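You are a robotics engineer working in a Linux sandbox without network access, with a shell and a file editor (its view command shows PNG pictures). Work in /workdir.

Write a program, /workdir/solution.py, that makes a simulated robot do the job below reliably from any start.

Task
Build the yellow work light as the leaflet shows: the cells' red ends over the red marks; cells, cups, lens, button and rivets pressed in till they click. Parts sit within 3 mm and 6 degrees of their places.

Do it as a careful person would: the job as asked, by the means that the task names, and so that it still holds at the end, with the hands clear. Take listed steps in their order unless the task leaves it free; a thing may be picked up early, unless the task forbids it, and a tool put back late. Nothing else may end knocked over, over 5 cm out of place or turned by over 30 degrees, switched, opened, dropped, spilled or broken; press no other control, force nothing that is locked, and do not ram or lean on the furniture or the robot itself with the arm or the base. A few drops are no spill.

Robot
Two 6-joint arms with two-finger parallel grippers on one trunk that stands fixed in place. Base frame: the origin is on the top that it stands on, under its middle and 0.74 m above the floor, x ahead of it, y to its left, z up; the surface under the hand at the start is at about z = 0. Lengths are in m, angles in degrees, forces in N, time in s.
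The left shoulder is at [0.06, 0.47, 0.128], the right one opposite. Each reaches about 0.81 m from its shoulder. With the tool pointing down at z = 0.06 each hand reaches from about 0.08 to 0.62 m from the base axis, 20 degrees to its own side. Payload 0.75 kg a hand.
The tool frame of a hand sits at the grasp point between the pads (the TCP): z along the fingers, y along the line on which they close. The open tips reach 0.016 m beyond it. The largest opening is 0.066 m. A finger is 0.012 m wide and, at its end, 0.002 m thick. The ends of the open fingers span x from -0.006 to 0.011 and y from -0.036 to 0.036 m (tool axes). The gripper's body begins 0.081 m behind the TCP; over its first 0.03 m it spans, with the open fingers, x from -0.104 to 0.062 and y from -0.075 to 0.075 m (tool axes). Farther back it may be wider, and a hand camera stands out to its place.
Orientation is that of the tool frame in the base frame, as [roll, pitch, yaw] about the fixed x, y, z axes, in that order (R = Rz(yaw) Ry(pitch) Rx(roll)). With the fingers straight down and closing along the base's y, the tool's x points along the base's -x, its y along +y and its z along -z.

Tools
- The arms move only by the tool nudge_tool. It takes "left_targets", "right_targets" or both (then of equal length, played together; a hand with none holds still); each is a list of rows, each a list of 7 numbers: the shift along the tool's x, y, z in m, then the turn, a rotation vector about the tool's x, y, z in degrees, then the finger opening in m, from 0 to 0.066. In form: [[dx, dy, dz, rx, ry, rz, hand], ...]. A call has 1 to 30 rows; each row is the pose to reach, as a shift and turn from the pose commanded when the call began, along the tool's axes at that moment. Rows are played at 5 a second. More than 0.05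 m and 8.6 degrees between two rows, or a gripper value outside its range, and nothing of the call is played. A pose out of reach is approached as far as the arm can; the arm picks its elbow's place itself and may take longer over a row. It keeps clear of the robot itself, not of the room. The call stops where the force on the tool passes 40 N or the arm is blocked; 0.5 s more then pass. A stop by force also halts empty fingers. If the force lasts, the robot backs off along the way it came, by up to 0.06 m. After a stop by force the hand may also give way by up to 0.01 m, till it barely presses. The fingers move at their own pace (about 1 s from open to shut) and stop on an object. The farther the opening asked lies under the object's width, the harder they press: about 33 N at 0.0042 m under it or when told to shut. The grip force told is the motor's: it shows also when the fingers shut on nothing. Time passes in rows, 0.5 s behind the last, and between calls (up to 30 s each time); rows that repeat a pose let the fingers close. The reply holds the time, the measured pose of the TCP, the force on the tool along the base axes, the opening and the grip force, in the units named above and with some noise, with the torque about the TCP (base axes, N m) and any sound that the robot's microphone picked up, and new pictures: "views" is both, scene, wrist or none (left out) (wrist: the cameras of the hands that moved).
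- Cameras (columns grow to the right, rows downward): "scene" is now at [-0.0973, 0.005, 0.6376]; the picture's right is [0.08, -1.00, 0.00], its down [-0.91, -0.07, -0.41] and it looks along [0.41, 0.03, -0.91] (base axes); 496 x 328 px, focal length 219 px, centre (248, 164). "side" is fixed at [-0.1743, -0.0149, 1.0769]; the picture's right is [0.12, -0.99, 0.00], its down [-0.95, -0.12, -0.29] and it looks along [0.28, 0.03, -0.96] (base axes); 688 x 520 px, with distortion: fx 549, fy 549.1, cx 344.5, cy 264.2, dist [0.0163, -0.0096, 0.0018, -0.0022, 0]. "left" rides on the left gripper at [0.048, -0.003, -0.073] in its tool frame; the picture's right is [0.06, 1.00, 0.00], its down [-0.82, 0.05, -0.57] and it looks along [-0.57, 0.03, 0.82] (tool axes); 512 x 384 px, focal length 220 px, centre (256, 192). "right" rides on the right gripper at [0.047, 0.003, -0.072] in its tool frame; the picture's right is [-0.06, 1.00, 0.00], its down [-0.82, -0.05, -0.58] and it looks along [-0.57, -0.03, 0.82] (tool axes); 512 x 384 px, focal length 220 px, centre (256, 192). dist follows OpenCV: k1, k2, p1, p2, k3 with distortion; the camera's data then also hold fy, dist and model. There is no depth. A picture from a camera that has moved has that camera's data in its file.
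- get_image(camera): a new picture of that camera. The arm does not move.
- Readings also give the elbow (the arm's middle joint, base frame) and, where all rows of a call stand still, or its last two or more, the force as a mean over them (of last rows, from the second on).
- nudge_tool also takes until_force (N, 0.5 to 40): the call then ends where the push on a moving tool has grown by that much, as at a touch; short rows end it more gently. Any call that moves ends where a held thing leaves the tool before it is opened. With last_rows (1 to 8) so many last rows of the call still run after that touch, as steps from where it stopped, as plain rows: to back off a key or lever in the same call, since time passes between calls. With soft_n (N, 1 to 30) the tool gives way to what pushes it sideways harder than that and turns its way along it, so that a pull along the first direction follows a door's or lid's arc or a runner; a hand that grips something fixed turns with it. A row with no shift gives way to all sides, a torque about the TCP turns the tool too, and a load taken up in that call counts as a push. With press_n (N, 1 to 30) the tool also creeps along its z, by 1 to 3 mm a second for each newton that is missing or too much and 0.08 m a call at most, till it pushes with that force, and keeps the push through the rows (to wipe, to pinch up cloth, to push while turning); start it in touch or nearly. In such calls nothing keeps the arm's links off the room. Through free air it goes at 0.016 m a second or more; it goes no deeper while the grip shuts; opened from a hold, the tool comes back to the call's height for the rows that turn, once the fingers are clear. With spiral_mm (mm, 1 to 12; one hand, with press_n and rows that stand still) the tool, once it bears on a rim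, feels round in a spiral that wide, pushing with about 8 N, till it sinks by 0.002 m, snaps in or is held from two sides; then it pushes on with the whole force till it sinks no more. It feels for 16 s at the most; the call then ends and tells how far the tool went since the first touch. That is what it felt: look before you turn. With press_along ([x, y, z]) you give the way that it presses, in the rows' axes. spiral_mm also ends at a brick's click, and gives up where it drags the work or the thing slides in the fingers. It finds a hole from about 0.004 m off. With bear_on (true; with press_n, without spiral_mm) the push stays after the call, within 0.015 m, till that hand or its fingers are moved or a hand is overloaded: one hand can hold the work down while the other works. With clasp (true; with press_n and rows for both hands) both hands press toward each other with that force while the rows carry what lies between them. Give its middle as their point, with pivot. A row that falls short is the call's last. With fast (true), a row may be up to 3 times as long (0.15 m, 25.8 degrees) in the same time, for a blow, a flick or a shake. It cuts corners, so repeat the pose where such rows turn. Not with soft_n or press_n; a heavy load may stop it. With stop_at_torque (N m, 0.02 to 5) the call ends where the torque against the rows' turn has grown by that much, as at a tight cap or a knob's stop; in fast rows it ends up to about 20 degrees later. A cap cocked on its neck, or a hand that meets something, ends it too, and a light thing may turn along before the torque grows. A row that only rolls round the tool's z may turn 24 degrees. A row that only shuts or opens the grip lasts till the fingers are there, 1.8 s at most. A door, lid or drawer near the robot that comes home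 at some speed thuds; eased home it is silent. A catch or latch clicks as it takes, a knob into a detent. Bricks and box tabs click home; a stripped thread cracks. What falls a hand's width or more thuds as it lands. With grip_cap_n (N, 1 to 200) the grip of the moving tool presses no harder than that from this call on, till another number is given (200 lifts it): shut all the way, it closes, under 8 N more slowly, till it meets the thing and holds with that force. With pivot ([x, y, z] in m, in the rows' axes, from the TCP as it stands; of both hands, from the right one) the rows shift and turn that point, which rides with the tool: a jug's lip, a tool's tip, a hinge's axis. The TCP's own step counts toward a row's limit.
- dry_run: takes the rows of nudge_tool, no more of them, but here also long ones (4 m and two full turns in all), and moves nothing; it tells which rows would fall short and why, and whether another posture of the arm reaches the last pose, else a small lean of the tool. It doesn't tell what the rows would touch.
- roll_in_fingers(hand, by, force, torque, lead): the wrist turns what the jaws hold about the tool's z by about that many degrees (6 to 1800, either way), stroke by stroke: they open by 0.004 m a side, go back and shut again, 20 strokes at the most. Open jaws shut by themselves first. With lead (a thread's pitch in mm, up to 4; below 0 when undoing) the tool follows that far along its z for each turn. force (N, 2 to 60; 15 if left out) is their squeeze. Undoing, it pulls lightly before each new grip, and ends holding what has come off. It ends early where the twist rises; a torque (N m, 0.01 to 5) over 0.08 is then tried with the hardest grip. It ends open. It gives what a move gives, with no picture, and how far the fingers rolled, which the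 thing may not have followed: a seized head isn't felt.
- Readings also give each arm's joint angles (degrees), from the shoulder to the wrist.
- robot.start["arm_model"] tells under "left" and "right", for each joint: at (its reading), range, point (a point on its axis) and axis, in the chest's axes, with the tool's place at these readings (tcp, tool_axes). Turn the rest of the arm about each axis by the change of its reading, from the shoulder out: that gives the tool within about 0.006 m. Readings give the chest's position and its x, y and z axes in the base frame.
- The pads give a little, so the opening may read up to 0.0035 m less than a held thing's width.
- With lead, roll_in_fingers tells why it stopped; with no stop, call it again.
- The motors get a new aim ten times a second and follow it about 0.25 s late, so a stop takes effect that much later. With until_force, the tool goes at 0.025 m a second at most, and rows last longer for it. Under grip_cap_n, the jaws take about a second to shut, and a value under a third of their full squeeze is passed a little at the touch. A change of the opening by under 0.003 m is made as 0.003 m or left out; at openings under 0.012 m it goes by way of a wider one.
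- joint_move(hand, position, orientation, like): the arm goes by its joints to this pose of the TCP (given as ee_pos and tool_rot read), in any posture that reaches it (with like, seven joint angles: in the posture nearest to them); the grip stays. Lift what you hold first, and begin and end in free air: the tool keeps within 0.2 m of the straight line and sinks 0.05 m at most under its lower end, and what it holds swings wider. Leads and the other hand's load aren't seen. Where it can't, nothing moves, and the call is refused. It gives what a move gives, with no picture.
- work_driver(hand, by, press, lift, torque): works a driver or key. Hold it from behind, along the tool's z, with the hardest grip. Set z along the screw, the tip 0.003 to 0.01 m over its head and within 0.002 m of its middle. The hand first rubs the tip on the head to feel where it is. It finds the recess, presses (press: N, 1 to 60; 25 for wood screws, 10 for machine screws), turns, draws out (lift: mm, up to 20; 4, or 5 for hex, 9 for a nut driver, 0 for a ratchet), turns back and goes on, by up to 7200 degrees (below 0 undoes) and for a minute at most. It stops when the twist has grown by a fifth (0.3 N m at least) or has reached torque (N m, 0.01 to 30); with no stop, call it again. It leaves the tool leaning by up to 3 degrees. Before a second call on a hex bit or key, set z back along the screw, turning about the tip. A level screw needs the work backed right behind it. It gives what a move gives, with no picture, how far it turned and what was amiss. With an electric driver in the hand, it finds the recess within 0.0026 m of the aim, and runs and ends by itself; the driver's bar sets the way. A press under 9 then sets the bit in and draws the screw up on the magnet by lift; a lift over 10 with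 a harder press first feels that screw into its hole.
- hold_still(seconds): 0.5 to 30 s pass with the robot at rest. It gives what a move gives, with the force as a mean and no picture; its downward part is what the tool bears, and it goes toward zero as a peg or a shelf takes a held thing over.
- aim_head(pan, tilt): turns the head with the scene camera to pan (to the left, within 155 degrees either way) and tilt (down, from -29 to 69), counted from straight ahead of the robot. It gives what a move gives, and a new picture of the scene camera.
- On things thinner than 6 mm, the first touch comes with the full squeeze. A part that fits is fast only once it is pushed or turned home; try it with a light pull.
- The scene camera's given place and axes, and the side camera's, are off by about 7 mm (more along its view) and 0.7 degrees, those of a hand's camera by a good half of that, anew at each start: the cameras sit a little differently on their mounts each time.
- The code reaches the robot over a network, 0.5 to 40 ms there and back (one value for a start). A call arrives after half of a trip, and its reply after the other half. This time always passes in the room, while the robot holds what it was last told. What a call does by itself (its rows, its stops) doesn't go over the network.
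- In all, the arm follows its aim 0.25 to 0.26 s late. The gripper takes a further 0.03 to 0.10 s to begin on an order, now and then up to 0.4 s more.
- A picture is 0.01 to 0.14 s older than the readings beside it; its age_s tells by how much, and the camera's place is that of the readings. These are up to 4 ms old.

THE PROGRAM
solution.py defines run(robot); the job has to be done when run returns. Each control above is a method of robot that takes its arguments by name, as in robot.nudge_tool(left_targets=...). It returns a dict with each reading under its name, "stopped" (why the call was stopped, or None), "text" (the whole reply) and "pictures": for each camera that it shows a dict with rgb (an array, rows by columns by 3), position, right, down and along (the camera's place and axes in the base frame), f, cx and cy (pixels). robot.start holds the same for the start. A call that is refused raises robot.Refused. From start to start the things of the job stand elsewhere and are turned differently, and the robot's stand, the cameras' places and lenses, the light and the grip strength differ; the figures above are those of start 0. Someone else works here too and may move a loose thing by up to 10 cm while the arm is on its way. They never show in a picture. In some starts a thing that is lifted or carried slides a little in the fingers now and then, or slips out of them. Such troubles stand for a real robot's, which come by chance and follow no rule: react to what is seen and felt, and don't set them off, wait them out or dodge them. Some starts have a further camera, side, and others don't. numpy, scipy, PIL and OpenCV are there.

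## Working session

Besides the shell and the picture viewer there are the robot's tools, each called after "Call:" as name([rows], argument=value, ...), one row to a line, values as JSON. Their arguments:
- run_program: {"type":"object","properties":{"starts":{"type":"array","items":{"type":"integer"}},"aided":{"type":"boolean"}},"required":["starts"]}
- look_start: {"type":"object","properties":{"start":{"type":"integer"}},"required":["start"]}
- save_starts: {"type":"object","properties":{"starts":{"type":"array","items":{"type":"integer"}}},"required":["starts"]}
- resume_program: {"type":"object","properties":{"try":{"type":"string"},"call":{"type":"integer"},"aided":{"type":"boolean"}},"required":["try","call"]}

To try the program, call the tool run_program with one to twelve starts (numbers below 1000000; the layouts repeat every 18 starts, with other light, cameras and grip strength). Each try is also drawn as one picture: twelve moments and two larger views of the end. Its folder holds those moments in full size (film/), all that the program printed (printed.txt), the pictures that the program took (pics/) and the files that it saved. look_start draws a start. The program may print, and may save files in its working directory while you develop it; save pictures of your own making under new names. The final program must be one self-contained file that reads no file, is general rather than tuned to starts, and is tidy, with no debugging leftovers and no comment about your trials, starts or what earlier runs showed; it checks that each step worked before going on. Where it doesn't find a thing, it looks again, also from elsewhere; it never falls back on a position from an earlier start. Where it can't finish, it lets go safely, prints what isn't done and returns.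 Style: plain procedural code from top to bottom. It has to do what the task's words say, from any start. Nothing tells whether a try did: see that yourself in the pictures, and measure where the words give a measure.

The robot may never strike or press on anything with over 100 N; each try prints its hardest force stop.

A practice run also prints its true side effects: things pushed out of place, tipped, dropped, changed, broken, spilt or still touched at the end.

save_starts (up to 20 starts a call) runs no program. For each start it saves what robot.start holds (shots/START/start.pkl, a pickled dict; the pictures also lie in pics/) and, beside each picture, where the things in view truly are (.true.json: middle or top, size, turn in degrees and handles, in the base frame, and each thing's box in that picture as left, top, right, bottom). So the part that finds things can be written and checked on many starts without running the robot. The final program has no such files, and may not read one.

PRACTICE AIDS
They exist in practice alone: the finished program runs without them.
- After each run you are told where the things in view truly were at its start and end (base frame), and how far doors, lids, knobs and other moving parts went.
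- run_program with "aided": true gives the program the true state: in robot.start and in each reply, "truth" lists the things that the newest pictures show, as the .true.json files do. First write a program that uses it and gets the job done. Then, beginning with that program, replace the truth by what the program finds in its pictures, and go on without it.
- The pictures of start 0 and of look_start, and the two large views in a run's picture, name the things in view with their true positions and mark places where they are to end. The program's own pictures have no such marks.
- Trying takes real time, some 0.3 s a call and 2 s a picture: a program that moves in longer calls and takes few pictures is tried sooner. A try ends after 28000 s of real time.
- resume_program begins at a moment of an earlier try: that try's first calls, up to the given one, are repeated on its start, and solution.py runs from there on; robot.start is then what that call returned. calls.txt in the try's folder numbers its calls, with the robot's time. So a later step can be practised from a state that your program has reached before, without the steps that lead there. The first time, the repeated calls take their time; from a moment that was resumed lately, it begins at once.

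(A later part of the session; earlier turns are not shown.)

Call:
run_program(starts=[90,87,89,59,60,61,62,63,64,65,68,70], aided=true)

```text
start 90: the program ran to its end; ended at 1151 s after 710 calls; force stops 0; side effects: none; picture: runs/021_start90/film.png
truly, at the start (base frame, m): work light back middle [0.325, -0.036, 0.022], turned -90.0 degrees; switch board middle [0.17, 0.152, 0.012], turned -168.0 degrees; lamp strip middle [0.297, -0.383, 0.006], turned 84.0 degrees; work light front middle [0.378, -0.296, 0.017], turned -93.0 degrees; lithium cell middle [0.161, 0.041, 0.009], turned -40.0 degrees; lithium cell middle [0.086, 0.139, 0.009], turned 151.0 degrees; beam cup middle [0.428, -0.112, 0.008], turned -114.0 degrees; beam cup middle [0.475, -0.359, 0.008], turned -175.0 degrees; beam cup middle [0.193, -0.353, 0.008], turned 179.0 degrees; beam cup middle [0.051, -0.259, 0.008], turned -10.0 degrees; bar lens middle [0.432, 0.115, 0.006], turned 61.0 degrees; rubber button middle [0.384, 0.225, 0.009], turned 130.0 degrees; push rivet middle [0.086, 0.344, 0.006], turned 54.0 degrees; push rivet middle [0.336, 0.332, 0.006], turned -4.0 degrees; push rivet middle [0.316, 0.141, 0.006], turned -116.0 degrees; push rivet middle [0.329, 0.151, 0.006], turned 24.0 degrees
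truly, at the end (base frame, m): work light back middle [0.25, -0.038, 0.022], turned 14.0 degrees; switch board middle [0.322, -0.02, 0.034], turned -166.0 degrees; lamp strip middle [0.234, -0.043, 0.025], turned 14.0 degrees; work light front middle [0.25, -0.039, 0.031], turned 14.0 degrees; lithium cell middle [0.263, -0.035, 0.013], turned 14.0 degrees; lithium cell middle [0.193, -0.053, 0.013], turned 14.0 degrees; beam cup middle [0.283, -0.03, 0.036], turned -159.0 degrees; beam cup middle [0.25, -0.039, 0.036], turned -161.0 degrees; beam cup middle [0.184, -0.055, 0.036], turned -30.0 degrees; beam cup middle [0.217, -0.047, 0.036], turned 66.0 degrees; bar lens middle [0.233, -0.043, 0.051], turned -166.0 degrees; rubber button middle [0.322, -0.02, 0.049], turned -171.0 degrees; push rivet middle [0.161, -0.08, 0.046], turned -94.0 degrees; push rivet middle [0.152, -0.044, 0.046], turned 122.0 degrees; push rivet middle [0.347, -0.033, 0.046], turned -65.0 degrees; push rivet middle [0.338, 0.004, 0.046], turned 59.0 degrees
Trying again: the cell has moved
The work light is built.
634  1151 END cpu 49

start 87: the program ran to its end; ended at 1208 s after 743 calls; force stops 0; side effects: none; picture: runs/021_start87/film.png
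truly, at the start (base frame, m): work light back middle [0.272, 0.02, 0.022], turned 82.0 degrees; switch board middle [0.081, 0.051, 0.012], turned -157.0 degrees; lamp strip middle [0.111, -0.244, 0.006], turned 138.0 degrees; work light front middle [0.362, -0.214, 0.017], turned -77.0 degrees; lithium cell middle [0.32, 0.201, 0.009], turned -19.0 degrees; lithium cell middle [-0.034, 0.164, 0.009], turned 52.0 degrees; beam cup middle [0.15, -0.077, 0.008], turned 159.0 degrees; beam cup middle [0.275, -0.136, 0.008], turned -131.0 degrees; beam cup middle [0.146, -0.367, 0.008], turned 102.0 degrees; beam cup middle [0.408, -0.38, 0.008], turned 102.0 degrees; bar lens middle [0.372, -0.006, 0.006], turned -88.0 degrees; rubber button middle [0.329, 0.327, 0.009], turned -36.0 degrees; push rivet middle [0.38, 0.2, 0.006], turned 120.0 degrees; push rivet middle [0.189, 0.42, 0.006], turned 29.0 degrees; push rivet middle [0.161, 0.044, 0.006], turned 69.0 degrees; leaflet middle [0.534, -0.047, 0.133], turned -92.0 degrees
truly, at the end (base frame, m): work light back middle [0.237, 0.025, 0.022], turned -30.0 degrees; switch board middle [0.302, -0.012, 0.034], turned -29.0 degrees; lamp strip middle [0.223, 0.034, 0.025], turned -30.0 degrees; work light front middle [0.238, 0.025, 0.031], turned -30.0 degrees; lithium cell middle [0.25, 0.018, 0.013], turned -30.0 degrees; lithium cell middle [0.186, 0.055, 0.013], turned -30.0 degrees; beam cup middle [0.267, 0.008, 0.036], turned -158.0 degrees; beam cup middle [0.238, 0.025, 0.036], turned -56.0 degrees; beam cup middle [0.179, 0.059, 0.036], turned -154.0 degrees; beam cup middle [0.208, 0.042, 0.036], turned -138.0 degrees; bar lens middle [0.223, 0.034, 0.051], turned -30.0 degrees; rubber button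 middle [0.302, -0.012, 0.049], turned -37.0 degrees; push rivet middle [0.311, -0.039, 0.046], turned -164.0 degrees; push rivet middle [0.145, 0.057, 0.046], turned 119.0 degrees; push rivet middle [0.33, -0.006, 0.046], turned 47.0 degrees; key torch middle [0.284, -0.74, 0.011], turned 71.0 degrees
Trying again: the rivet has moved
The work light is built.
680  1208 END cpu 63

start 89: the program ran to its end; ended at 1093 s after 642 calls; force stops 0; side effects: none; picture: runs/021_start89/film.png
truly, at the start (base frame, m): work light back middle [0.279, -0.048, 0.022], turned 85.0 degrees; switch board middle [0.361, 0.227, 0.012], turned 62.0 degrees; lamp strip middle [0.114, -0.25, 0.006], turned 2.0 degrees; work light front middle [0.421, -0.332, 0.017], turned 3.0 degrees; lithium cell middle [0.071, 0.325, 0.009], turned 39.0 degrees; lithium cell middle [0.491, 0.301, 0.009], turned -162.0 degrees; beam cup middle [0.366, -0.23, 0.008], turned -142.0 degrees; beam cup middle [0.253, 0.111, 0.008], turned 29.0 degrees; beam cup middle [0.365, -0.019, 0.008], turned -176.0 degrees; beam cup middle [0.298, -0.204, 0.008], turned 1.0 degrees; bar lens middle [0.423, 0.105, 0.006], turned -68.0 degrees; rubber button middle [0.494, 0.252, 0.009], turned -136.0 degrees; push rivet middle [0.346, 0.101, 0.006], turned 20.0 degrees; push rivet middle [0.334, 0.324, 0.006], turned 91.0 degrees; push rivet middle [0.144, 0.077, 0.006], turned 43.0 degrees; push rivet middle [0.129, 0.178, 0.006], turned 125.0 degrees
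truly, at the end (base frame, m): work light back middle [0.215, -0.019, 0.022], turned -150.0 degrees; switch board middle [0.151, -0.057, 0.034], turned 30.0 degrees; lamp strip middle [0.229, -0.011, 0.025], turned -149.0 degrees; work light front middle [0.215, -0.019, 0.031], turned -150.0 degrees; lithium cell middle [0.266, 0.011, 0.013], turned -149.0 degrees; lithium cell middle [0.203, -0.026, 0.013], turned -149.0 degrees; beam cup middle [0.244, -0.002, 0.036], turned -142.0 degrees; beam cup middle [0.215, -0.02, 0.036], turned -29.0 degrees; beam cup middle [0.185, -0.037, 0.036], turned -25.0 degrees; beam cup middle [0.273, 0.015, 0.036], turned -14.0 degrees; bar lens middle [0.229, -0.01, 0.051], turned 30.0 degrees; rubber button middle [0.151, -0.057, 0.049], turned -30.0 degrees; push rivet middle [0.142, -0.084, 0.046], turned -150.0 degrees; push rivet middle [0.288, 0.046, 0.046], turned 27.0 degrees; push rivet middle [0.123, -0.052, 0.046], turned 59.0 degrees; push rivet middle [0.307, 0.013, 0.046], turned -41.0 degrees
The work light is built.
612  1093 END cpu 45

start 59: the program ran to its end; ended at 1179 s after 695 calls; force stops 0; side effects: none; picture: runs/021_start59/film.png
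truly, at the start (base frame, m): work light back middle [0.293, 0.061, 0.022], turned -94.0 degrees; switch board middle [0.198, 0.463, 0.012], turned -99.0 degrees; lamp strip middle [0.148, 0.064, 0.006], turned -96.0 degrees; work light front middle [0.389, -0.186, 0.017], turned -103.0 degrees; lithium cell middle [0.208, 0.153, 0.009], turned -89.0 degrees; lithium cell middle [0.377, 0.212, 0.009], turned -35.0 degrees; beam cup middle [0.181, -0.161, 0.008], turned -24.0 degrees; beam cup middle [0.518, -0.264, 0.008], turned -129.0 degrees; beam cup middle [0.207, -0.295, 0.008], turned 109.0 degrees; beam cup middle [0.283, -0.097, 0.008], turned -121.0 degrees; bar lens middle [0.4, 0.021, 0.006], turned 54.0 degrees; rubber button middle [0.474, 0.35, 0.009], turned 174.0 degrees; push rivet middle [0.085, 0.093, 0.006], turned 127.0 degrees; push rivet middle [0.423, 0.142, 0.006], turned -15.0 degrees; push rivet middle [0.441, 0.209, 0.006], turned -60.0 degrees; push rivet middle [0.121, 0.277, 0.006], turned -104.0 degrees
truly, at the end (base frame, m): work light back middle [0.226, -0.026, 0.022], turned -150.0 degrees; switch board middle [0.163, -0.064, 0.034], turned 30.0 degrees; lamp strip middle [0.241, -0.017, 0.025], turned -149.0 degrees; work light front middle [0.226, -0.026, 0.031], turned -149.0 degrees; lithium cell middle [0.277, 0.004, 0.013], turned -150.0 degrees; lithium cell middle [0.214, -0.033, 0.013], turned -149.0 degrees; beam cup middle [0.255, -0.008, 0.036], turned -55.0 degrees; beam cup middle [0.197, -0.043, 0.036], turned 136.0 degrees; beam cup middle [0.285, 0.009, 0.036], turned 94.0 degrees; beam cup middle [0.226, -0.026, 0.036], turned -135.0 degrees; bar lens middle [0.24, -0.017, 0.051], turned -149.0 degrees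; rubber button middle [0.163, -0.064, 0.049], turned 48.0 degrees; push rivet middle [0.318, 0.006, 0.046], turned -76.0 degrees; push rivet middle [0.153, -0.091, 0.046], turned 65.0 degrees; push rivet middle [0.133, -0.058, 0.046], turned 64.0 degrees; push rivet middle [0.299, 0.039, 0.046], turned 91.0 degrees
The work light is built.
648  1180 END cpu 51

start 60: the program ran to its end; ended at 1188 s after 904 calls; force stops 0; side effects: none; picture: runs/021_start60/film.png
truly, at the start (base frame, m): work light back middle [0.309, 0.009, 0.022], turned -50.0 degrees; switch board middle [0.474, 0.373, 0.012], turned 173.0 degrees; lamp strip middle [0.288, -0.254, 0.006], turned 149.0 degrees; work light front middle [0.485, -0.17, 0.017], turned 94.0 degrees; lithium cell middle [0.248, 0.436, 0.009], turned 168.0 degrees; lithium cell middle [0.136, 0.139, 0.009], turned 26.0 degrees; beam cup middle [0.392, -0.163, 0.008], turned -89.0 degrees; beam cup middle [0.134, -0.027, 0.008], turned 122.0 degrees; beam cup middle [0.401, -0.242, 0.008], turned -171.0 degrees; beam cup middle [0.448, -0.348, 0.008], turned 142.0 degrees; bar lens middle [0.473, 0.036, 0.006], turned 69.0 degrees; rubber button middle [0.289, 0.516, 0.009], turned 12.0 degrees; push rivet middle [0.448, 0.261, 0.006], turned 45.0 degrees; push rivet middle [0.49, 0.26, 0.006], turned 21.0 degrees; push rivet middle [0.459, 0.188, 0.006], turned 98.0 degrees; push rivet middle [0.329, 0.32, 0.012], turned 121.0 degrees
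truly, at the end (base frame, m): work light back middle [0.236, 0.036, 0.022], turned 168.0 degrees; switch board middle [0.163, 0.051, 0.034], turned -12.0 degrees; lamp strip middle [0.252, 0.033, 0.025], turned 168.0 degrees; work light front middle [0.236, 0.036, 0.031], turned 168.0 degrees; lithium cell middle [0.294, 0.024, 0.014], turned 168.0 degrees; lithium cell middle [0.222, 0.039, 0.013], turned 168.0 degrees; beam cup middle [0.235, 0.036, 0.036], turned 3.0 degrees; beam cup middle [0.202, 0.043, 0.036], turned -145.0 degrees; beam cup middle [0.269, 0.029, 0.036], turned 144.0 degrees; beam cup middle [0.302, 0.022, 0.036], turned 115.0 degrees; bar lens middle [0.253, 0.033, 0.051], turned -12.0 degrees; rubber button middle [0.163, 0.051, 0.049], turned 165.0 degrees; push rivet middle [0.326, -0.002, 0.046], turned 17.0 degrees; push rivet middle [0.146, 0.075, 0.046], turned 109.0 degrees; push rivet middle [0.138, 0.037, 0.046], turned 150.0 degrees; push rivet middle [0.334, 0.035, 0.046], turned 51.0 degrees
Trying again: the cell has moved
Trying again: the rivet has moved
Trying again: the rivet has moved
The work light is built.
652  1188 END cpu 58

start 61: the program ran to its end; ended at 1104 s after 784 calls; force stops 0; side effects: none; picture: runs/021_start61/film.png
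truly, at the start (base frame, m): work light back middle [0.271, 0.1, 0.022], turned -79.0 degrees; switch board middle [0.214, 0.513, 0.012], turned -101.0 degrees; lamp strip middle [0.193, -0.239, 0.006], turned 79.0 degrees; work light front middle [0.337, -0.293, 0.017], turned -95.0 degrees; lithium cell middle [0.363, 0.368, 0.009], turned -86.0 degrees; lithium cell middle [0.123, 0.084, 0.009], turned 57.0 degrees; beam cup middle [0.143, -0.076, 0.008], turned 143.0 degrees; beam cup middle [0.18, 0.048, 0.008], turned 86.0 degrees; beam cup middle [0.193, 0.098, 0.008], turned 91.0 degrees; beam cup middle [0.241, -0.046, 0.008], turned -95.0 degrees; bar lens middle [0.434, 0.161, 0.006], turned 76.0 degrees; rubber button middle [0.052, 0.285, 0.009], turned -69.0 degrees; push rivet middle [0.317, 0.242, 0.006], turned 23.0 degrees; push rivet middle [0.218, 0.397, 0.012], turned -3.0 degrees; push rivet middle [0.123, 0.023, 0.006], turned 157.0 degrees; push rivet middle [0.413, 0.265, 0.006], turned 64.0 degrees
truly, at the end (base frame, m): work light back middle [0.273, 0.1, 0.022], turned -79.0 degrees; switch board middle [0.288, 0.027, 0.034], turned 101.0 degrees; lamp strip middle [0.27, 0.117, 0.025], turned -79.0 degrees; work light front middle [0.274, 0.099, 0.031], turned -79.0 degrees; lithium cell middle [0.262, 0.157, 0.013], turned -79.0 degrees; lithium cell middle [0.276, 0.086, 0.013], turned -79.0 degrees; beam cup middle [0.266, 0.133, 0.036], turned -55.0 degrees; beam cup middle [0.273, 0.1, 0.036], turned 112.0 degrees; beam cup middle [0.26, 0.167, 0.036], turned -108.0 degrees; beam cup middle [0.28, 0.067, 0.036], turned -99.0 degrees; bar lens middle [0.27, 0.116, 0.051], turned 101.0 degrees; rubber button middle [0.288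, 0.027, 0.049], turned -61.0 degrees; push rivet middle [0.273, 0.197, 0.046], turned 71.0 degrees; push rivet middle [0.236, 0.19, 0.046], turned 124.0 degrees; push rivet middle [0.311, 0.009, 0.046], turned 74.0 degrees; push rivet middle [0.273, 0.002, 0.046], turned -171.0 degrees
Trying again: the switch has moved
The work light is built.
624  1104 END cpu 56

start 62: the program ran to its end; ended at 1357 s after 850 calls; force stops 0; side effects: none; picture: runs/021_start62/film.png
truly, at the start (base frame, m): work light back middle [0.336, -0.081, 0.022], turned -104.0 degrees; switch board middle [0.436, -0.147, 0.012], turned -9.0 degrees; lamp strip middle [0.318, -0.482, 0.006], turned -7.0 degrees; work light front middle [0.494, -0.32, 0.017], turned -85.0 degrees; lithium cell middle [0.425, 0.046, 0.009], turned 74.0 degrees; lithium cell middle [0.41, 0.189, 0.009], turned -106.0 degrees; beam cup middle [0.485, 0.003, 0.008], turned -22.0 degrees; beam cup middle [0.119, -0.19, 0.008], turned -67.0 degrees; beam cup middle [0.291, -0.312, 0.008], turned 47.0 degrees; beam cup middle [0.215, -0.203, 0.008], turned -113.0 degrees; bar lens middle [0.506, -0.123, 0.006], turned 95.0 degrees; rubber button middle [0.221, 0.365, 0.009], turned 136.0 degrees; push rivet middle [0.178, 0.252, 0.006], turned 168.0 degrees; push rivet middle [0.246, -0.123, 0.006], turned 135.0 degrees; push rivet middle [0.212, -0.011, 0.006], turned 151.0 degrees; push rivet middle [0.136, 0.229, 0.006], turned 52.0 degrees
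truly, at the end (base frame, m): work light back middle [0.248, -0.037, 0.022], turned 12.0 degrees; lamp strip middle [0.232, -0.041, 0.025], turned 12.0 degrees; work light front middle [0.248, -0.037, 0.031], turned 13.0 degrees; lithium cell middle [0.262, -0.034, 0.013], turned 13.0 degrees; beam cup middle [0.282, -0.03, 0.036], turned -99.0 degrees; beam cup middle [0.215, -0.045, 0.036], turned 36.0 degrees; beam cup middle [0.182, -0.052, 0.036], turned -150.0 degrees; beam cup middle [0.248, -0.037, 0.036], turned -130.0 degrees; bar lens middle [0.232, -0.041, 0.051], turned -168.0 degrees; rubber button middle [0.321, -0.022, 0.049], turned 177.0 degrees; push rivet middle [0.15, -0.039, 0.046], turned 122.0 degrees; push rivet middle [0.338, 0.002, 0.046], turned 150.0 degrees; push rivet middle [0.158, -0.076, 0.046], turned -137.0 degrees; push rivet middle [0.346, -0.035, 0.046], turned 77.0 degrees; key torch middle [0.285, -0.79, 0.011], turned 71.0 degrees; key torch middle [0.385, -0.79, 0.011], turned 71.0 degrees
Trying again: the cup has moved
Trying again: the cup has moved
Trying again: the cup has moved
Trying again: the cup has moved
Trying again: the cup has moved
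Trying again: the cup has moved
Trying again: the cup has moved
Trying again: the cup has moved
Trying again: the rivet has moved
The work light is built.
724  1357 END cpu 57

start 63: the program ran to its end; ended at 1147 s after 636 calls; force stops 0; side effects: none; picture: runs/021_start63/film.png
truly, at the start (base frame, m): work light back middle [0.186, -0.089, 0.022], turned -84.0 degrees; switch board middle [0.022, 0.125, 0.012], turned 158.0 degrees; lamp strip middle [0.121, -0.301, 0.006], turned -152.0 degrees; work light front middle [0.316, -0.476, 0.017], turned 143.0 degrees; lithium cell middle [0.352, 0.326, 0.009], turned 54.0 degrees; lithium cell middle [0.06, 0.221, 0.009], turned 139.0 degrees; beam cup middle [0.335, -0.043, 0.008], turned -149.0 degrees; beam cup middle [0.295, -0.16, 0.008], turned -145.0 degrees; beam cup middle [0.064, -0.188, 0.008], turned 73.0 degrees; beam cup middle [0.491, -0.34, 0.008], turned -77.0 degrees; bar lens middle [0.39, 0.084, 0.006], turned -81.0 degrees; rubber button middle [0.283, -0.085, 0.009], turned 137.0 degrees; push rivet middle [0.252, 0.017, 0.006], turned 47.0 degrees; push rivet middle [0.352, -0.128, 0.006], turned 130.0 degrees; push rivet middle [0.101, -0.034, 0.006], turned 10.0 degrees; push rivet middle [0.281, 0.058, 0.006], turned 21.0 degrees
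truly, at the end (base frame, m): work light back middle [0.187, -0.092, 0.022], turned -84.0 degrees; switch board middle [0.195, -0.166, 0.034], turned -85.0 degrees; lamp strip middle [0.185, -0.075, 0.025], turned -84.0 degrees; work light front middle [0.187, -0.092, 0.031], turned -84.0 degrees; lithium cell middle [0.189, -0.106, 0.013], turned -84.0 degrees; lithium cell middle [0.182, -0.033, 0.013], turned -84.0 degrees; beam cup middle [0.19, -0.126, 0.036], turned 83.0 degrees; beam cup middle [0.184, -0.058, 0.036], turned -108.0 degrees; beam cup middle [0.18, -0.024, 0.036], turned 80.0 degrees; beam cup middle [0.187, -0.092, 0.036], turned 5.0 degrees; bar lens middle [0.186, -0.075, 0.051], turned -85.0 degrees; rubber button middle [0.195, -0.166, 0.049], turned -6.0 degrees; push rivet middle [0.216, -0.186, 0.046], turned 50.0 degrees; push rivet middle [0.178, -0.189, 0.046], turned -102.0 degrees; push rivet middle [0.159, 0.002, 0.046], turned 51.0 degrees; push rivet middle [0.197, 0.005, 0.046], turned -7.0 degrees
Trying again: the switch has moved
The work light is built.
635  1147 END cpu 55

start 64: the program ran to its end; ended at 1132 s after 641 calls; force stops 0; side effects: none; picture: runs/021_start64/film.png
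truly, at the start (base frame, m): work light back middle [0.335, -0.045, 0.022], turned -93.0 degrees; switch board middle [0.464, 0.26, 0.012], turned -71.0 degrees; lamp strip middle [0.268, -0.268, 0.006], turned -167.0 degrees; work light front middle [0.442, -0.385, 0.017], turned 80.0 degrees; lithium cell middle [0.154, 0.342, 0.009], turned 174.0 degrees; lithium cell middle [0.199, -0.001, 0.009], turned -108.0 degrees; beam cup middle [0.265, -0.13, 0.008], turned -53.0 degrees; beam cup middle [0.402, -0.175, 0.008], turned 106.0 degrees; beam cup middle [0.562, -0.34, 0.008], turned -62.0 degrees; beam cup middle [0.312, -0.394, 0.008], turned -140.0 degrees; bar lens middle [0.407, 0.089, 0.006], turned 85.0 degrees; rubber button middle [0.373, 0.191, 0.009], turned -77.0 degrees; push rivet middle [0.157, 0.062, 0.006], turned -137.0 degrees; push rivet middle [0.178, 0.16, 0.006], turned 166.0 degrees; push rivet middle [0.302, -0.189, 0.006], turned -135.0 degrees; push rivet middle [0.188, -0.173, 0.006], turned 143.0 degrees
truly, at the end (base frame, m): work light back middle [0.244, -0.036, 0.022], turned 13.0 degrees; switch board middle [0.317, -0.019, 0.034], turned 13.0 degrees; lamp strip middle [0.228, -0.04, 0.025], turned 13.0 degrees; work light front middle [0.244, -0.036, 0.031], turned 13.0 degrees; lithium cell middle [0.258, -0.033, 0.013], turned 14.0 degrees; lithium cell middle [0.187, -0.05, 0.013], turned 13.0 degrees; beam cup middle [0.211, -0.044, 0.036], turned 67.0 degrees; beam cup middle [0.244, -0.036, 0.036], turned 105.0 degrees; beam cup middle [0.277, -0.028, 0.036], turned -34.0 degrees; beam cup middle [0.178, -0.052, 0.036], turned 38.0 degrees; bar lens middle [0.228, -0.04, 0.051], turned 13.0 degrees; rubber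 button middle [0.317, -0.019, 0.049], turned -33.0 degrees; push rivet middle [0.333, 0.005, 0.046], turned 58.0 degrees; push rivet middle [0.146, -0.04, 0.046], turned -123.0 degrees; push rivet middle [0.342, -0.032, 0.046], turned -47.0 degrees; push rivet middle [0.155, -0.077, 0.046], turned -110.0 degrees
The work light is built.
624  1132 END cpu 51

start 65: the program ran to its end; ended at 1166 s after 665 calls; force stops 0; side effects: none; picture: runs/021_start65/film.png
truly, at the start (base frame, m): work light back middle [0.338, -0.051, 0.022], turned -85.0 degrees; switch board middle [0.461, 0.311, 0.012], turned 123.0 degrees; lamp strip middle [0.186, -0.275, 0.006], turned 172.0 degrees; work light front middle [0.289, -0.452, 0.017], turned -143.0 degrees; lithium cell middle [0.401, 0.082, 0.009], turned 92.0 degrees; lithium cell middle [0.094, 0.266, 0.009], turned 34.0 degrees; beam cup middle [0.232, -0.004, 0.008], turned 4.0 degrees; beam cup middle [0.177, -0.031, 0.008], turned -150.0 degrees; beam cup middle [0.53, -0.405, 0.008], turned 71.0 degrees; beam cup middle [0.248, -0.151, 0.008], turned -26.0 degrees; bar lens middle [0.472, 0.067, 0.006], turned -87.0 degrees; rubber button middle [0.272, -0.036, 0.009], turned -96.0 degrees; push rivet middle [0.467, -0.093, 0.006], turned 72.0 degrees; push rivet middle [0.126, 0.033, 0.006], turned -105.0 degrees; push rivet middle [0.21, 0.102, 0.006], turned 142.0 degrees; parts stand middle [0.298, 0.21, 0.011], turned -90.0 degrees
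truly, at the end (base frame, m): work light back middle [0.231, 0.037, 0.022], turned -14.0 degrees; switch board middle [0.303, 0.02, 0.034], turned 166.0 degrees; lamp strip middle [0.215, 0.041, 0.025], turned -14.0 degrees; work light front middle [0.231, 0.037, 0.031], turned -14.0 degrees; lithium cell middle [0.245, 0.034, 0.013], turned -14.0 degrees; lithium cell middle [0.174, 0.051, 0.013], turned -14.0 degrees; beam cup middle [0.165, 0.054, 0.036], turned 94.0 degrees; beam cup middle [0.231, 0.037, 0.036], turned -116.0 degrees; beam cup middle [0.264, 0.029, 0.036], turned 72.0 degrees; beam cup middle [0.198, 0.046, 0.036], turned 77.0 degrees; bar lens middle [0.214, 0.041, 0.051], turned 166.0 degrees; rubber button middle [0.303, 0.02, 0.049], turned -32.0 degrees; push rivet middle [0.329, 0.032, 0.046], turned -37.0 degrees; push rivet middle [0.134, 0.042, 0.046], turned 119.0 degrees; push rivet middle [0.143, 0.079, 0.046], turned 114.0 degrees; push rivet middle [0.32, -0.004, 0.046], turned 47.0 degrees
The work light is built.
629  1166 END cpu 55

start 68: the program ran to its end; ended at 1223 s after 712 calls; force stops 0; side effects: none; picture: runs/021_start68/film.png
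truly, at the start (base frame, m): work light back middle [0.18, 0.036, 0.022], turned 156.0 degrees; switch board middle [0.434, -0.072, 0.012], turned -84.0 degrees; lamp strip middle [0.067, -0.089, 0.006], turned -175.0 degrees; work light front middle [0.434, -0.365, 0.017], turned -1.0 degrees; lithium cell middle [0.218, 0.43, 0.009], turned -155.0 degrees; lithium cell middle [0.059, 0.191, 0.009], turned -63.0 degrees; beam cup middle [0.269, -0.31, 0.008], turned 106.0 degrees; beam cup middle [0.188, -0.111, 0.008], turned -28.0 degrees; beam cup middle [0.267, -0.228, 0.008], turned 152.0 degrees; beam cup middle [0.214, -0.351, 0.008], turned 17.0 degrees; bar lens middle [0.329, -0.146, 0.006], turned 179.0 degrees; rubber button middle [0.276, 0.157, 0.009], turned -123.0 degrees; push rivet middle [0.323, 0.136, 0.006], turned 13.0 degrees; push rivet middle [0.191, 0.224, 0.012], turned -94.0 degrees; push rivet middle [0.417, 0.05, 0.006], turned 28.0 degrees; push rivet middle [0.396, 0.265, 0.006], turned 124.0 degrees
truly, at the end (base frame, m): work light back middle [0.237, 0.032, 0.022], turned 165.0 degrees; switch board middle [0.165, 0.051, 0.034], turned -15.0 degrees; lamp strip middle [0.253, 0.027, 0.025], turned 165.0 degrees; work light front middle [0.238, 0.032, 0.031], turned 165.0 degrees; lithium cell middle [0.294, 0.016, 0.013], turned 165.0 degrees; lithium cell middle [0.223, 0.035, 0.013], turned 165.0 degrees; beam cup middle [0.269, 0.023, 0.036], turned 61.0 degrees; beam cup middle [0.204, 0.04, 0.036], turned 59.0 degrees; beam cup middle [0.236, 0.032, 0.036], turned -114.0 degrees; beam cup middle [0.302, 0.014, 0.036], turned 73.0 degrees; bar lens middle [0.254, 0.027, 0.051], turned 165.0 degrees; rubber button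 middle [0.165, 0.051, 0.049], turned 102.0 degrees; push rivet middle [0.149, 0.075, 0.046], turned 110.0 degrees; push rivet middle [0.335, 0.025, 0.046], turned 86.0 degrees; push rivet middle [0.139, 0.038, 0.046], turned 150.0 degrees; parts stand middle [0.23, 0.283, 0.011], turned -96.0 degrees
Trying again: the cup has moved
Trying again: the rivet has moved
The work light is built.
670  1223 END cpu 93

start 70: the program ran to its end; ended at 1183 s after 664 calls; force stops 1, the hardest at 40 N; side effects: none; picture: runs/021_start70/film.png
truly, at the start (base frame, m): work light back middle [0.286, 0.068, 0.022], turned 158.0 degrees; switch board middle [0.407, 0.203, 0.012], turned 20.0 degrees; lamp strip middle [0.132, -0.101, 0.006], turned 92.0 degrees; work light front middle [0.404, -0.327, 0.017], turned 76.0 degrees; lithium cell middle [0.228, 0.215, 0.015], turned 78.0 degrees; lithium cell middle [0.36, 0.424, 0.009], turned 177.0 degrees; beam cup middle [0.212, -0.035, 0.008], turned 56.0 degrees; beam cup middle [0.355, -0.477, 0.008], turned -22.0 degrees; beam cup middle [0.311, -0.119, 0.008], turned -45.0 degrees; beam cup middle [0.228, -0.249, 0.008], turned -176.0 degrees; bar lens middle [0.447, 0.001, 0.006], turned 78.0 degrees; rubber button middle [0.087, 0.235, 0.009], turned 151.0 degrees; push rivet middle [0.317, 0.258, 0.006], turned 37.0 degrees; push rivet middle [0.396, 0.316, 0.006], turned -19.0 degrees; push rivet middle [0.311, -0.037, 0.006], turned -123.0 degrees; push rivet middle [0.282, 0.375, 0.006], turned 71.0 degrees
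truly, at the end (base frame, m): work light back middle [0.237, 0.031, 0.022], turned -15.0 degrees; switch board middle [0.309, 0.012, 0.034], turned 165.0 degrees; lamp strip middle [0.221, 0.036, 0.025], turned -15.0 degrees; work light front middle [0.237, 0.031, 0.031], turned -15.0 degrees; lithium cell middle [0.18, 0.046, 0.013], turned -15.0 degrees; lithium cell middle [0.251, 0.027, 0.013], turned -15.0 degrees; beam cup middle [0.27, 0.022, 0.036], turned 116.0 degrees; beam cup middle [0.204, 0.04, 0.036], turned 127.0 degrees; beam cup middle [0.237, 0.031, 0.036], turned -91.0 degrees; beam cup middle [0.171, 0.049, 0.036], turned -71.0 degrees; bar lens middle [0.221, 0.035, 0.051], turned 165.0 degrees; rubber button middle [0.309, 0.012, 0.049], turned -134.0 degrees; push rivet middle [0.325, -0.013, 0.046], turned 30.0 degrees; push rivet middle [0.335, 0.024, 0.046], turned 77.0 degrees; push rivet middle [0.14, 0.038, 0.046], turned 91.0 degrees; push rivet middle [0.15, 0.074, 0.046], turned 119.0 degrees
Trying again: the rivet has moved
The work light is built.
664  1183 END cpu 49
```

```bash
cd /workdir; for s in 87 68 62 60; do echo == $s; grep -E "DONE" runs/021_start$s/trace.txt | tail -1 | cut -c1-330; done; grep -E "DONE cell" runs/021_start60/trace.txt | cut -c1-250;  grep -E "TROUBLE|TEXT|CRASH|False" runs/021_start70/trace.txt | grep -v "heard: snap" | cut -c1-220; echo; grep -E "TROUBLE|STEP" runs/021_start62/trace.txt | head -30; cat tools/tr.sh
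```

```text
== 87
679  1204 DONE rivet by hand [-1.1  0.8  3.9] back [0.237, 0.025, 0.022] -30.0 | lens[-16.6   0.8  51. ] y0 t0; button[74.8  0.5 49. ] y-7 t0; rivet[ 96.1 -18.4  46. ] y-134 t0; rivet[-95.7 -18.3  46. ] y149 t0; rivet[96.  19.7 46. ] y77 t0
== 68
669  1218 DONE rivet by hand [1.3 0.2 4.5] back [0.237, 0.032, 0.022] 165.0 | button[74.5  0.3 49. ] y-63 t0; rivet[ 96.1 -18.8  46. ] y-55 t0; rivet[-96.5 -18.6  46. ] y-79 t0; rivet[96.2 19.6 46. ] y-15 t0; rivet[-96.4  19.7  46. ] y151 t0
== 62
723  1352 DONE rivet by hand [-1.   0.6  5.1] back [0.248, -0.037, 0.022] 12.0 | button[74.5 -0.5 49. ] y165 t0; rivet[-96.3  18.4  46. ] y110 t0; rivet[96.1 19.4 46. ] y138 t0; rivet[-96.1 -19.4  46. ] y-149 t0; rivet[ 96.3 -18.4  46. ] y65 t0
== 60
651  1184 DONE rivet by hand [0.2 0.1 5. ] back [0.236, 0.036, 0.022] 168.0 | button[74.5  0.5 49. ] y-3 t0; rivet[-95.9  18.5  46. ] y-151 t0; rivet[ 96.1 -19.4  46. ] y-59 t0; rivet[96.1 19.4 46. ] y-18 t0; rivet[-96.1 -19.4  46. ] y-117 t0
136   281 DONE cell by hand [-0.1  0.3  1.6] back [0.236, 0.038, 0.022] 165.0 | cell[-58.9  -0.3  14. ] y0 t35
162   325 DONE cell by hand [ 0.2  0.5 -0. ] back [0.236, 0.038, 0.022] 165.0 | cell[-58.9  -0.3  14. ] y0 t35; cell[13.3  0.5 13. ] y0 t4
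 27    66  site [238.  36. 165.] [(3, 'rivet', False), (23, 'cup', False)]
 29    73  site [238.  36. 165.] [(5, 'rivet', True), (23, 'cup', False)]
 36    89 TROUBLE Trying again: the rivet has moved
239   459   hold False step [-0. -0. -0. -0. -0. -0.] open 29.0
272   513   hold False step [-0. -0. -0. -0. -0. -0.] open 28.9
299   555   hold False step [-0. -0. -0. -0. -0. -0.] open 27.8

 95   193 STEP 0 cell
123   244 STEP 1 cell
153   295 STEP 2 switch
181   345 STEP 3 strip
207   391 STEP 4 cup
238   438 STEP 5 cup
269   488 STEP 6 cup
298   533 STEP 7 cup
306   557 TROUBLE Trying again: the cup has moved
308   559 STEP 7 cup
315   578 TROUBLE Trying again: the cup has moved
317   580 STEP 7 cup
324   597 TROUBLE Trying again: the cup has moved
326   599 STEP 7 cup
333   617 TROUBLE Trying again: the cup has moved
335   620 STEP 7 cup
342   638 TROUBLE Trying again: the cup has moved
344   641 STEP 7 cup
351   659 TROUBLE Trying again: the cup has moved
353   662 STEP 7 cup
361   682 TROUBLE Trying again: the cup has moved
363   684 STEP 7 cup
370   704 TROUBLE Trying again: the cup has moved
372   706 STEP 7 cup
400   752 STEP 8 front
428   801 STEP 9 lens
462   858 STEP 10 button
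493   910 STEP 11 rivet
517   959 STEP 11 rivet
568  1058 STEP 12 rivet
#!/bin/bash
# tr.sh RUN START FROM TO [pattern] [width]
sed 's/  */ /g; s/\[ /[/g; s/ \]/]/g; s/-0\. /0 /g; s/0\. /0 /g; s/ [0-9.]*s$//; s/ miss \[.*//' /workdir/runs/$(printf %03d $1)_start$2/trace.txt | awk -v a=$3 -v b=$4 '$1+0>=a && $1+0<=b' | grep -E "${5:-.}" | cut -c1-${6:-170}
```

```bash
cd /workdir; tools/tr.sh 21 60 100 137 "" 200 | tail -22; echo; tools/tr.sh 21 62 298 400 "fit cup|plan|TROUB|hold|DONE" 170; echo; grep -n "stopped" runs/021_start70/trace.txt | cut -c1-250
```

```text
106 230 sink -0.4,0.1,5.3/4 0.6,0.1,2.5/10 0.5,0.0,2.4/16
110 236 fit cell r12 s0.94 n88 step [0.1 0.5 0.2 -0.3 0.1 0.] at [350.3 399.5 -0.1 -179.7]
110 236 STEP 0 cell
112 241 fit cell r28 s0.95 n80 step [-0.2 0.5 -0.6 0.6 0 0.] at [350.9 399. 0.1 179.7]
112 241 fit rivet r28 s0.73 n24 step [5.7 17. 23.4 122.2 0 -0.] at [336.7 310.7 5.7 122.2]
112 241 inspect cell True
112 241 plan cell cost 4.2 left open 29 tool [354.4 399. 19.1 180 0 179.7] -> [298.8 20.2 23. 180 0 165.3]
115 249 fit cell r9 s0.85 n88 step [-0.6 0.1 0.3 0.1 0.1 0.] at [350.6 398.9 0.7 179.6]
115 249 align 0 from [0.5 -0.2 -0.2 0 -0.1 0.1] to [0.5 -0.2 -0.2 0 -0.1 0.1] trim [7 13 -8 -6 18 10]
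119 254 sink 0.4,0.0,18.5/6 0.3,0.2,12.2/5 0.3,0.5,6.1/5 0.7,-0.2,-0.1/5
120 256 grip 17.0 32.8
122 257 hold True step [0.2 0 0.1 0 0 -0.1] open 17.0
124 262 fit back r10 s0.90 n88 step [0.4 0.7 -0.1 0 0 -0.2] at [237.7 35.6 -0.1 165.]
124 262 sight [-15. 1.] doubt 0.34 foreseen 0.36
127 268 hold True step [0 0 0 0 0 -0.] open 17.0
127 268 track [0.2 -0.1 -0.1 0 0 0.]
128 270 align 1 from [-0.3 -0.1 -2.4 0.3 0.3 -0.] to [0.1 -0.4 -0.9 -0.1 -0.3 0.1] trim [8 -25 -1 -11 17 16]
132 275 TEXT heard: snap
132 275 sink -0.2,0.3,14.2/5 0.1,-0.1,9.5/5 0.2,-0.2,7.5/12 0.2,-0.3,3.5/8
136 281 track [-0.2 -0.1 -0.1 0 -0.1 -0.1]
136 281 DONE cell by hand [-0.1 0.3 1.6] back [0.236, 0.038, 0.022] 165.0 | cell[-58.9 -0.3 14.] y0 t35
136 281 STEP 1 cell

298 533 DONE cup by hand [0 -0.4 0.2] back [0.249, -0.04, 0.022] 14.0 | cell[13.6 0.7 13.] y0 t2; cell[-59.7 0.4 13.] y0 t4; cup[-34.9 0.5 36.] y24 t0; cup[-68.9 0.7 36.]
301 543 fit cup r28 s0.96 n46 step [-7.1 -18. 0.6 -0.1 0 0.] at [476.3 -5. 0.6 0.]
301 543 plan cup cost 3.1 right open 41 tool [476. -5.1 26.1 -179.9 20 -135.] -> [268.8 -24.7 52.2 179.9 20.4 -150.3]
306 557 fit cup r9 s0.27 n14 step [-7.9 7.9 -0.6 0.1 0 0.] at [468.3 2.9 0 0.]
306 557 TROUBLE Trying again: the cup has moved
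310 564 fit cup r28 s0.94 n43 step [-3. 18.7 -0.2 0.1 0 -0.] at [473.3 13.8 0.4 0.]
310 564 plan cup cost 3.2 left open 41 tool [473. 14. 25.9 179.9 20 135.] -> [268.7 -24.5 52.2 179.7 20.3 179.6]
315 578 fit cup r9 s0.24 n12 step [-2.9 -10 -0.5 -0.1 0 -0.] at [470.4 3.8 0 0.]
315 578 TROUBLE Trying again: the cup has moved
319 583 fit cup r28 s0.99 n46 step [2.6 -19. 0 -0.1 0 0.] at [475.8 -5.2 0.4 0.]
319 583 plan cup cost 3.4 right open 41 tool [475.7 -5.5 25.9 -179.9 20 -105.] -> [268.7 -24.5 52.2 179.7 20.3 179.6]
324 597 fit cup r9 s0.22 n12 step [-4.4 6.9 -0.5 0 0.1 0.] at [471.5 1.7 0 0.]
324 597 TROUBLE Trying again: the cup has moved
328 603 fit cup r28 s0.98 n44 step [-2.5 19.1 0.1 0.1 0 -0.] at [473.3 14. 0.5 0.]
328 603 plan cup cost 3.5 left open 41 tool [473. 14. 25.9 179.9 20 165.] -> [268.8 -24.7 52.2 179.9 20.4 -150.3]
333 617 fit cup r9 s0.13 n7 step [-0.4 -7.2 -0.5 -0.1 0 -0.] at [472.9 6.7 0 0.]
333 617 TROUBLE Trying again: the cup has moved
337 622 fit cup r28 s0.99 n46 step [2.6 -18.8 -0.2 -0.1 0 0.] at [475.9 -4.9 0.3 0.]
337 622 plan cup cost 3.6 right open 41 tool [469.2 -6.7 23.4 179.9 -20 15.] -> [275. -21.1 49.8 179.9 -19.6 -150.2]
342 638 fit cup r9 s0.22 n12 step [-0.3 9.9 -0.3 0 0 0.] at [475.6 5. 0 0.]
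342 638 TROUBLE Trying again: the cup has moved
346 645 fit cup r28 s0.97 n44 step [-2.6 18.9 0.2 0.1 0 -0.] at [473.2 14. 0.5 0.]
346 645 plan cup cost 3.7 left open 41 tool [473.2 20.9 23.5 -180 -19.9 -90.] -> [275.7 -22.8 49.8 179.8 -19.6 -165.2]
351 659 fit cup r9 s0.11 n6 step [7.4 0.8 -0.5 -0.1 0 -0.] at [480.6 14.8 0 0.]
351 659 TROUBLE Trying again: the cup has moved
356 668 fit cup r28 s0.99 n47 step [2.7 -18.8 0 -0.1 0 0.] at [475.9 -4.8 0.5 0.]
356 668 plan cup cost 4.0 right open 41 tool [474.1 -11.4 23.5 179.9 -20 75.] -> [275.9 -24.5 49.8 179.7 -19.7 179.9]
361 682 fit cup r9 s0.22 n16 step [-0.7 11.1 -0.5 0 0.1 0.] at [475.2 6.4 -0.1 0.]
361 682 TROUBLE Trying again: the cup has moved
365 688 fit cup r28 s0.98 n58 step [-2.7 19. 0.1 0.1 0 -0.] at [473.2 14.2 0.6 0.]
365 688 plan cup cost 3.9 left open 41 tool [466.3 14.2 23.6 -180 -20.1 -0.] -> [273.9 -19.7 49.8 180 -19.6 -135.2]
370 704 fit cup r9 s0.16 n10 step [4.2 -10.3 -0.6 0 0.1 -0.] at [477.4 3.9 0 0.]
370 704 TROUBLE Trying again: the cup has moved
375 713 fit cup r28 s0.99 n44 step [2.6 -19.1 0 -0.1 0 0.] at [475.8 -4.9 0.5 0.]
375 713 plan cup cost 4.1 left open 41 tool [475.6 -4.6 26. -180 20.1 120.] -> [269.3 -24.3 52.2 -180 19.6 44.8]
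378 719 fit cup r9 s0.99 n63 step [-0.2 0.3 -0.4 0 0 0.] at [475.6 -4.6 0.1 0.]
384 726 hold True step [-0.3 0 -0.1 0 0 0.] open 28.1
389 736 hold True step [0 0 0.1 0 0.1 -0.] open 28.1
400 752 DONE cup by hand [0.5 0.1 0.4] back [0.248, -0.04, 0.022] 14.0 | cell[-58.7 0.2 13.] y0 t4; cup[33.7 -1.2 36.] y-112 t0; cup[-34.2 -0.7 36.] y23 t0; cup[-68.2 -0.

256:436   786    TEXT heard: snap | stopped in row 3 (right hand): the force on the tool passed its limit at 40 N (the readings are from after the stop); the commanded pose is now the measured one
```

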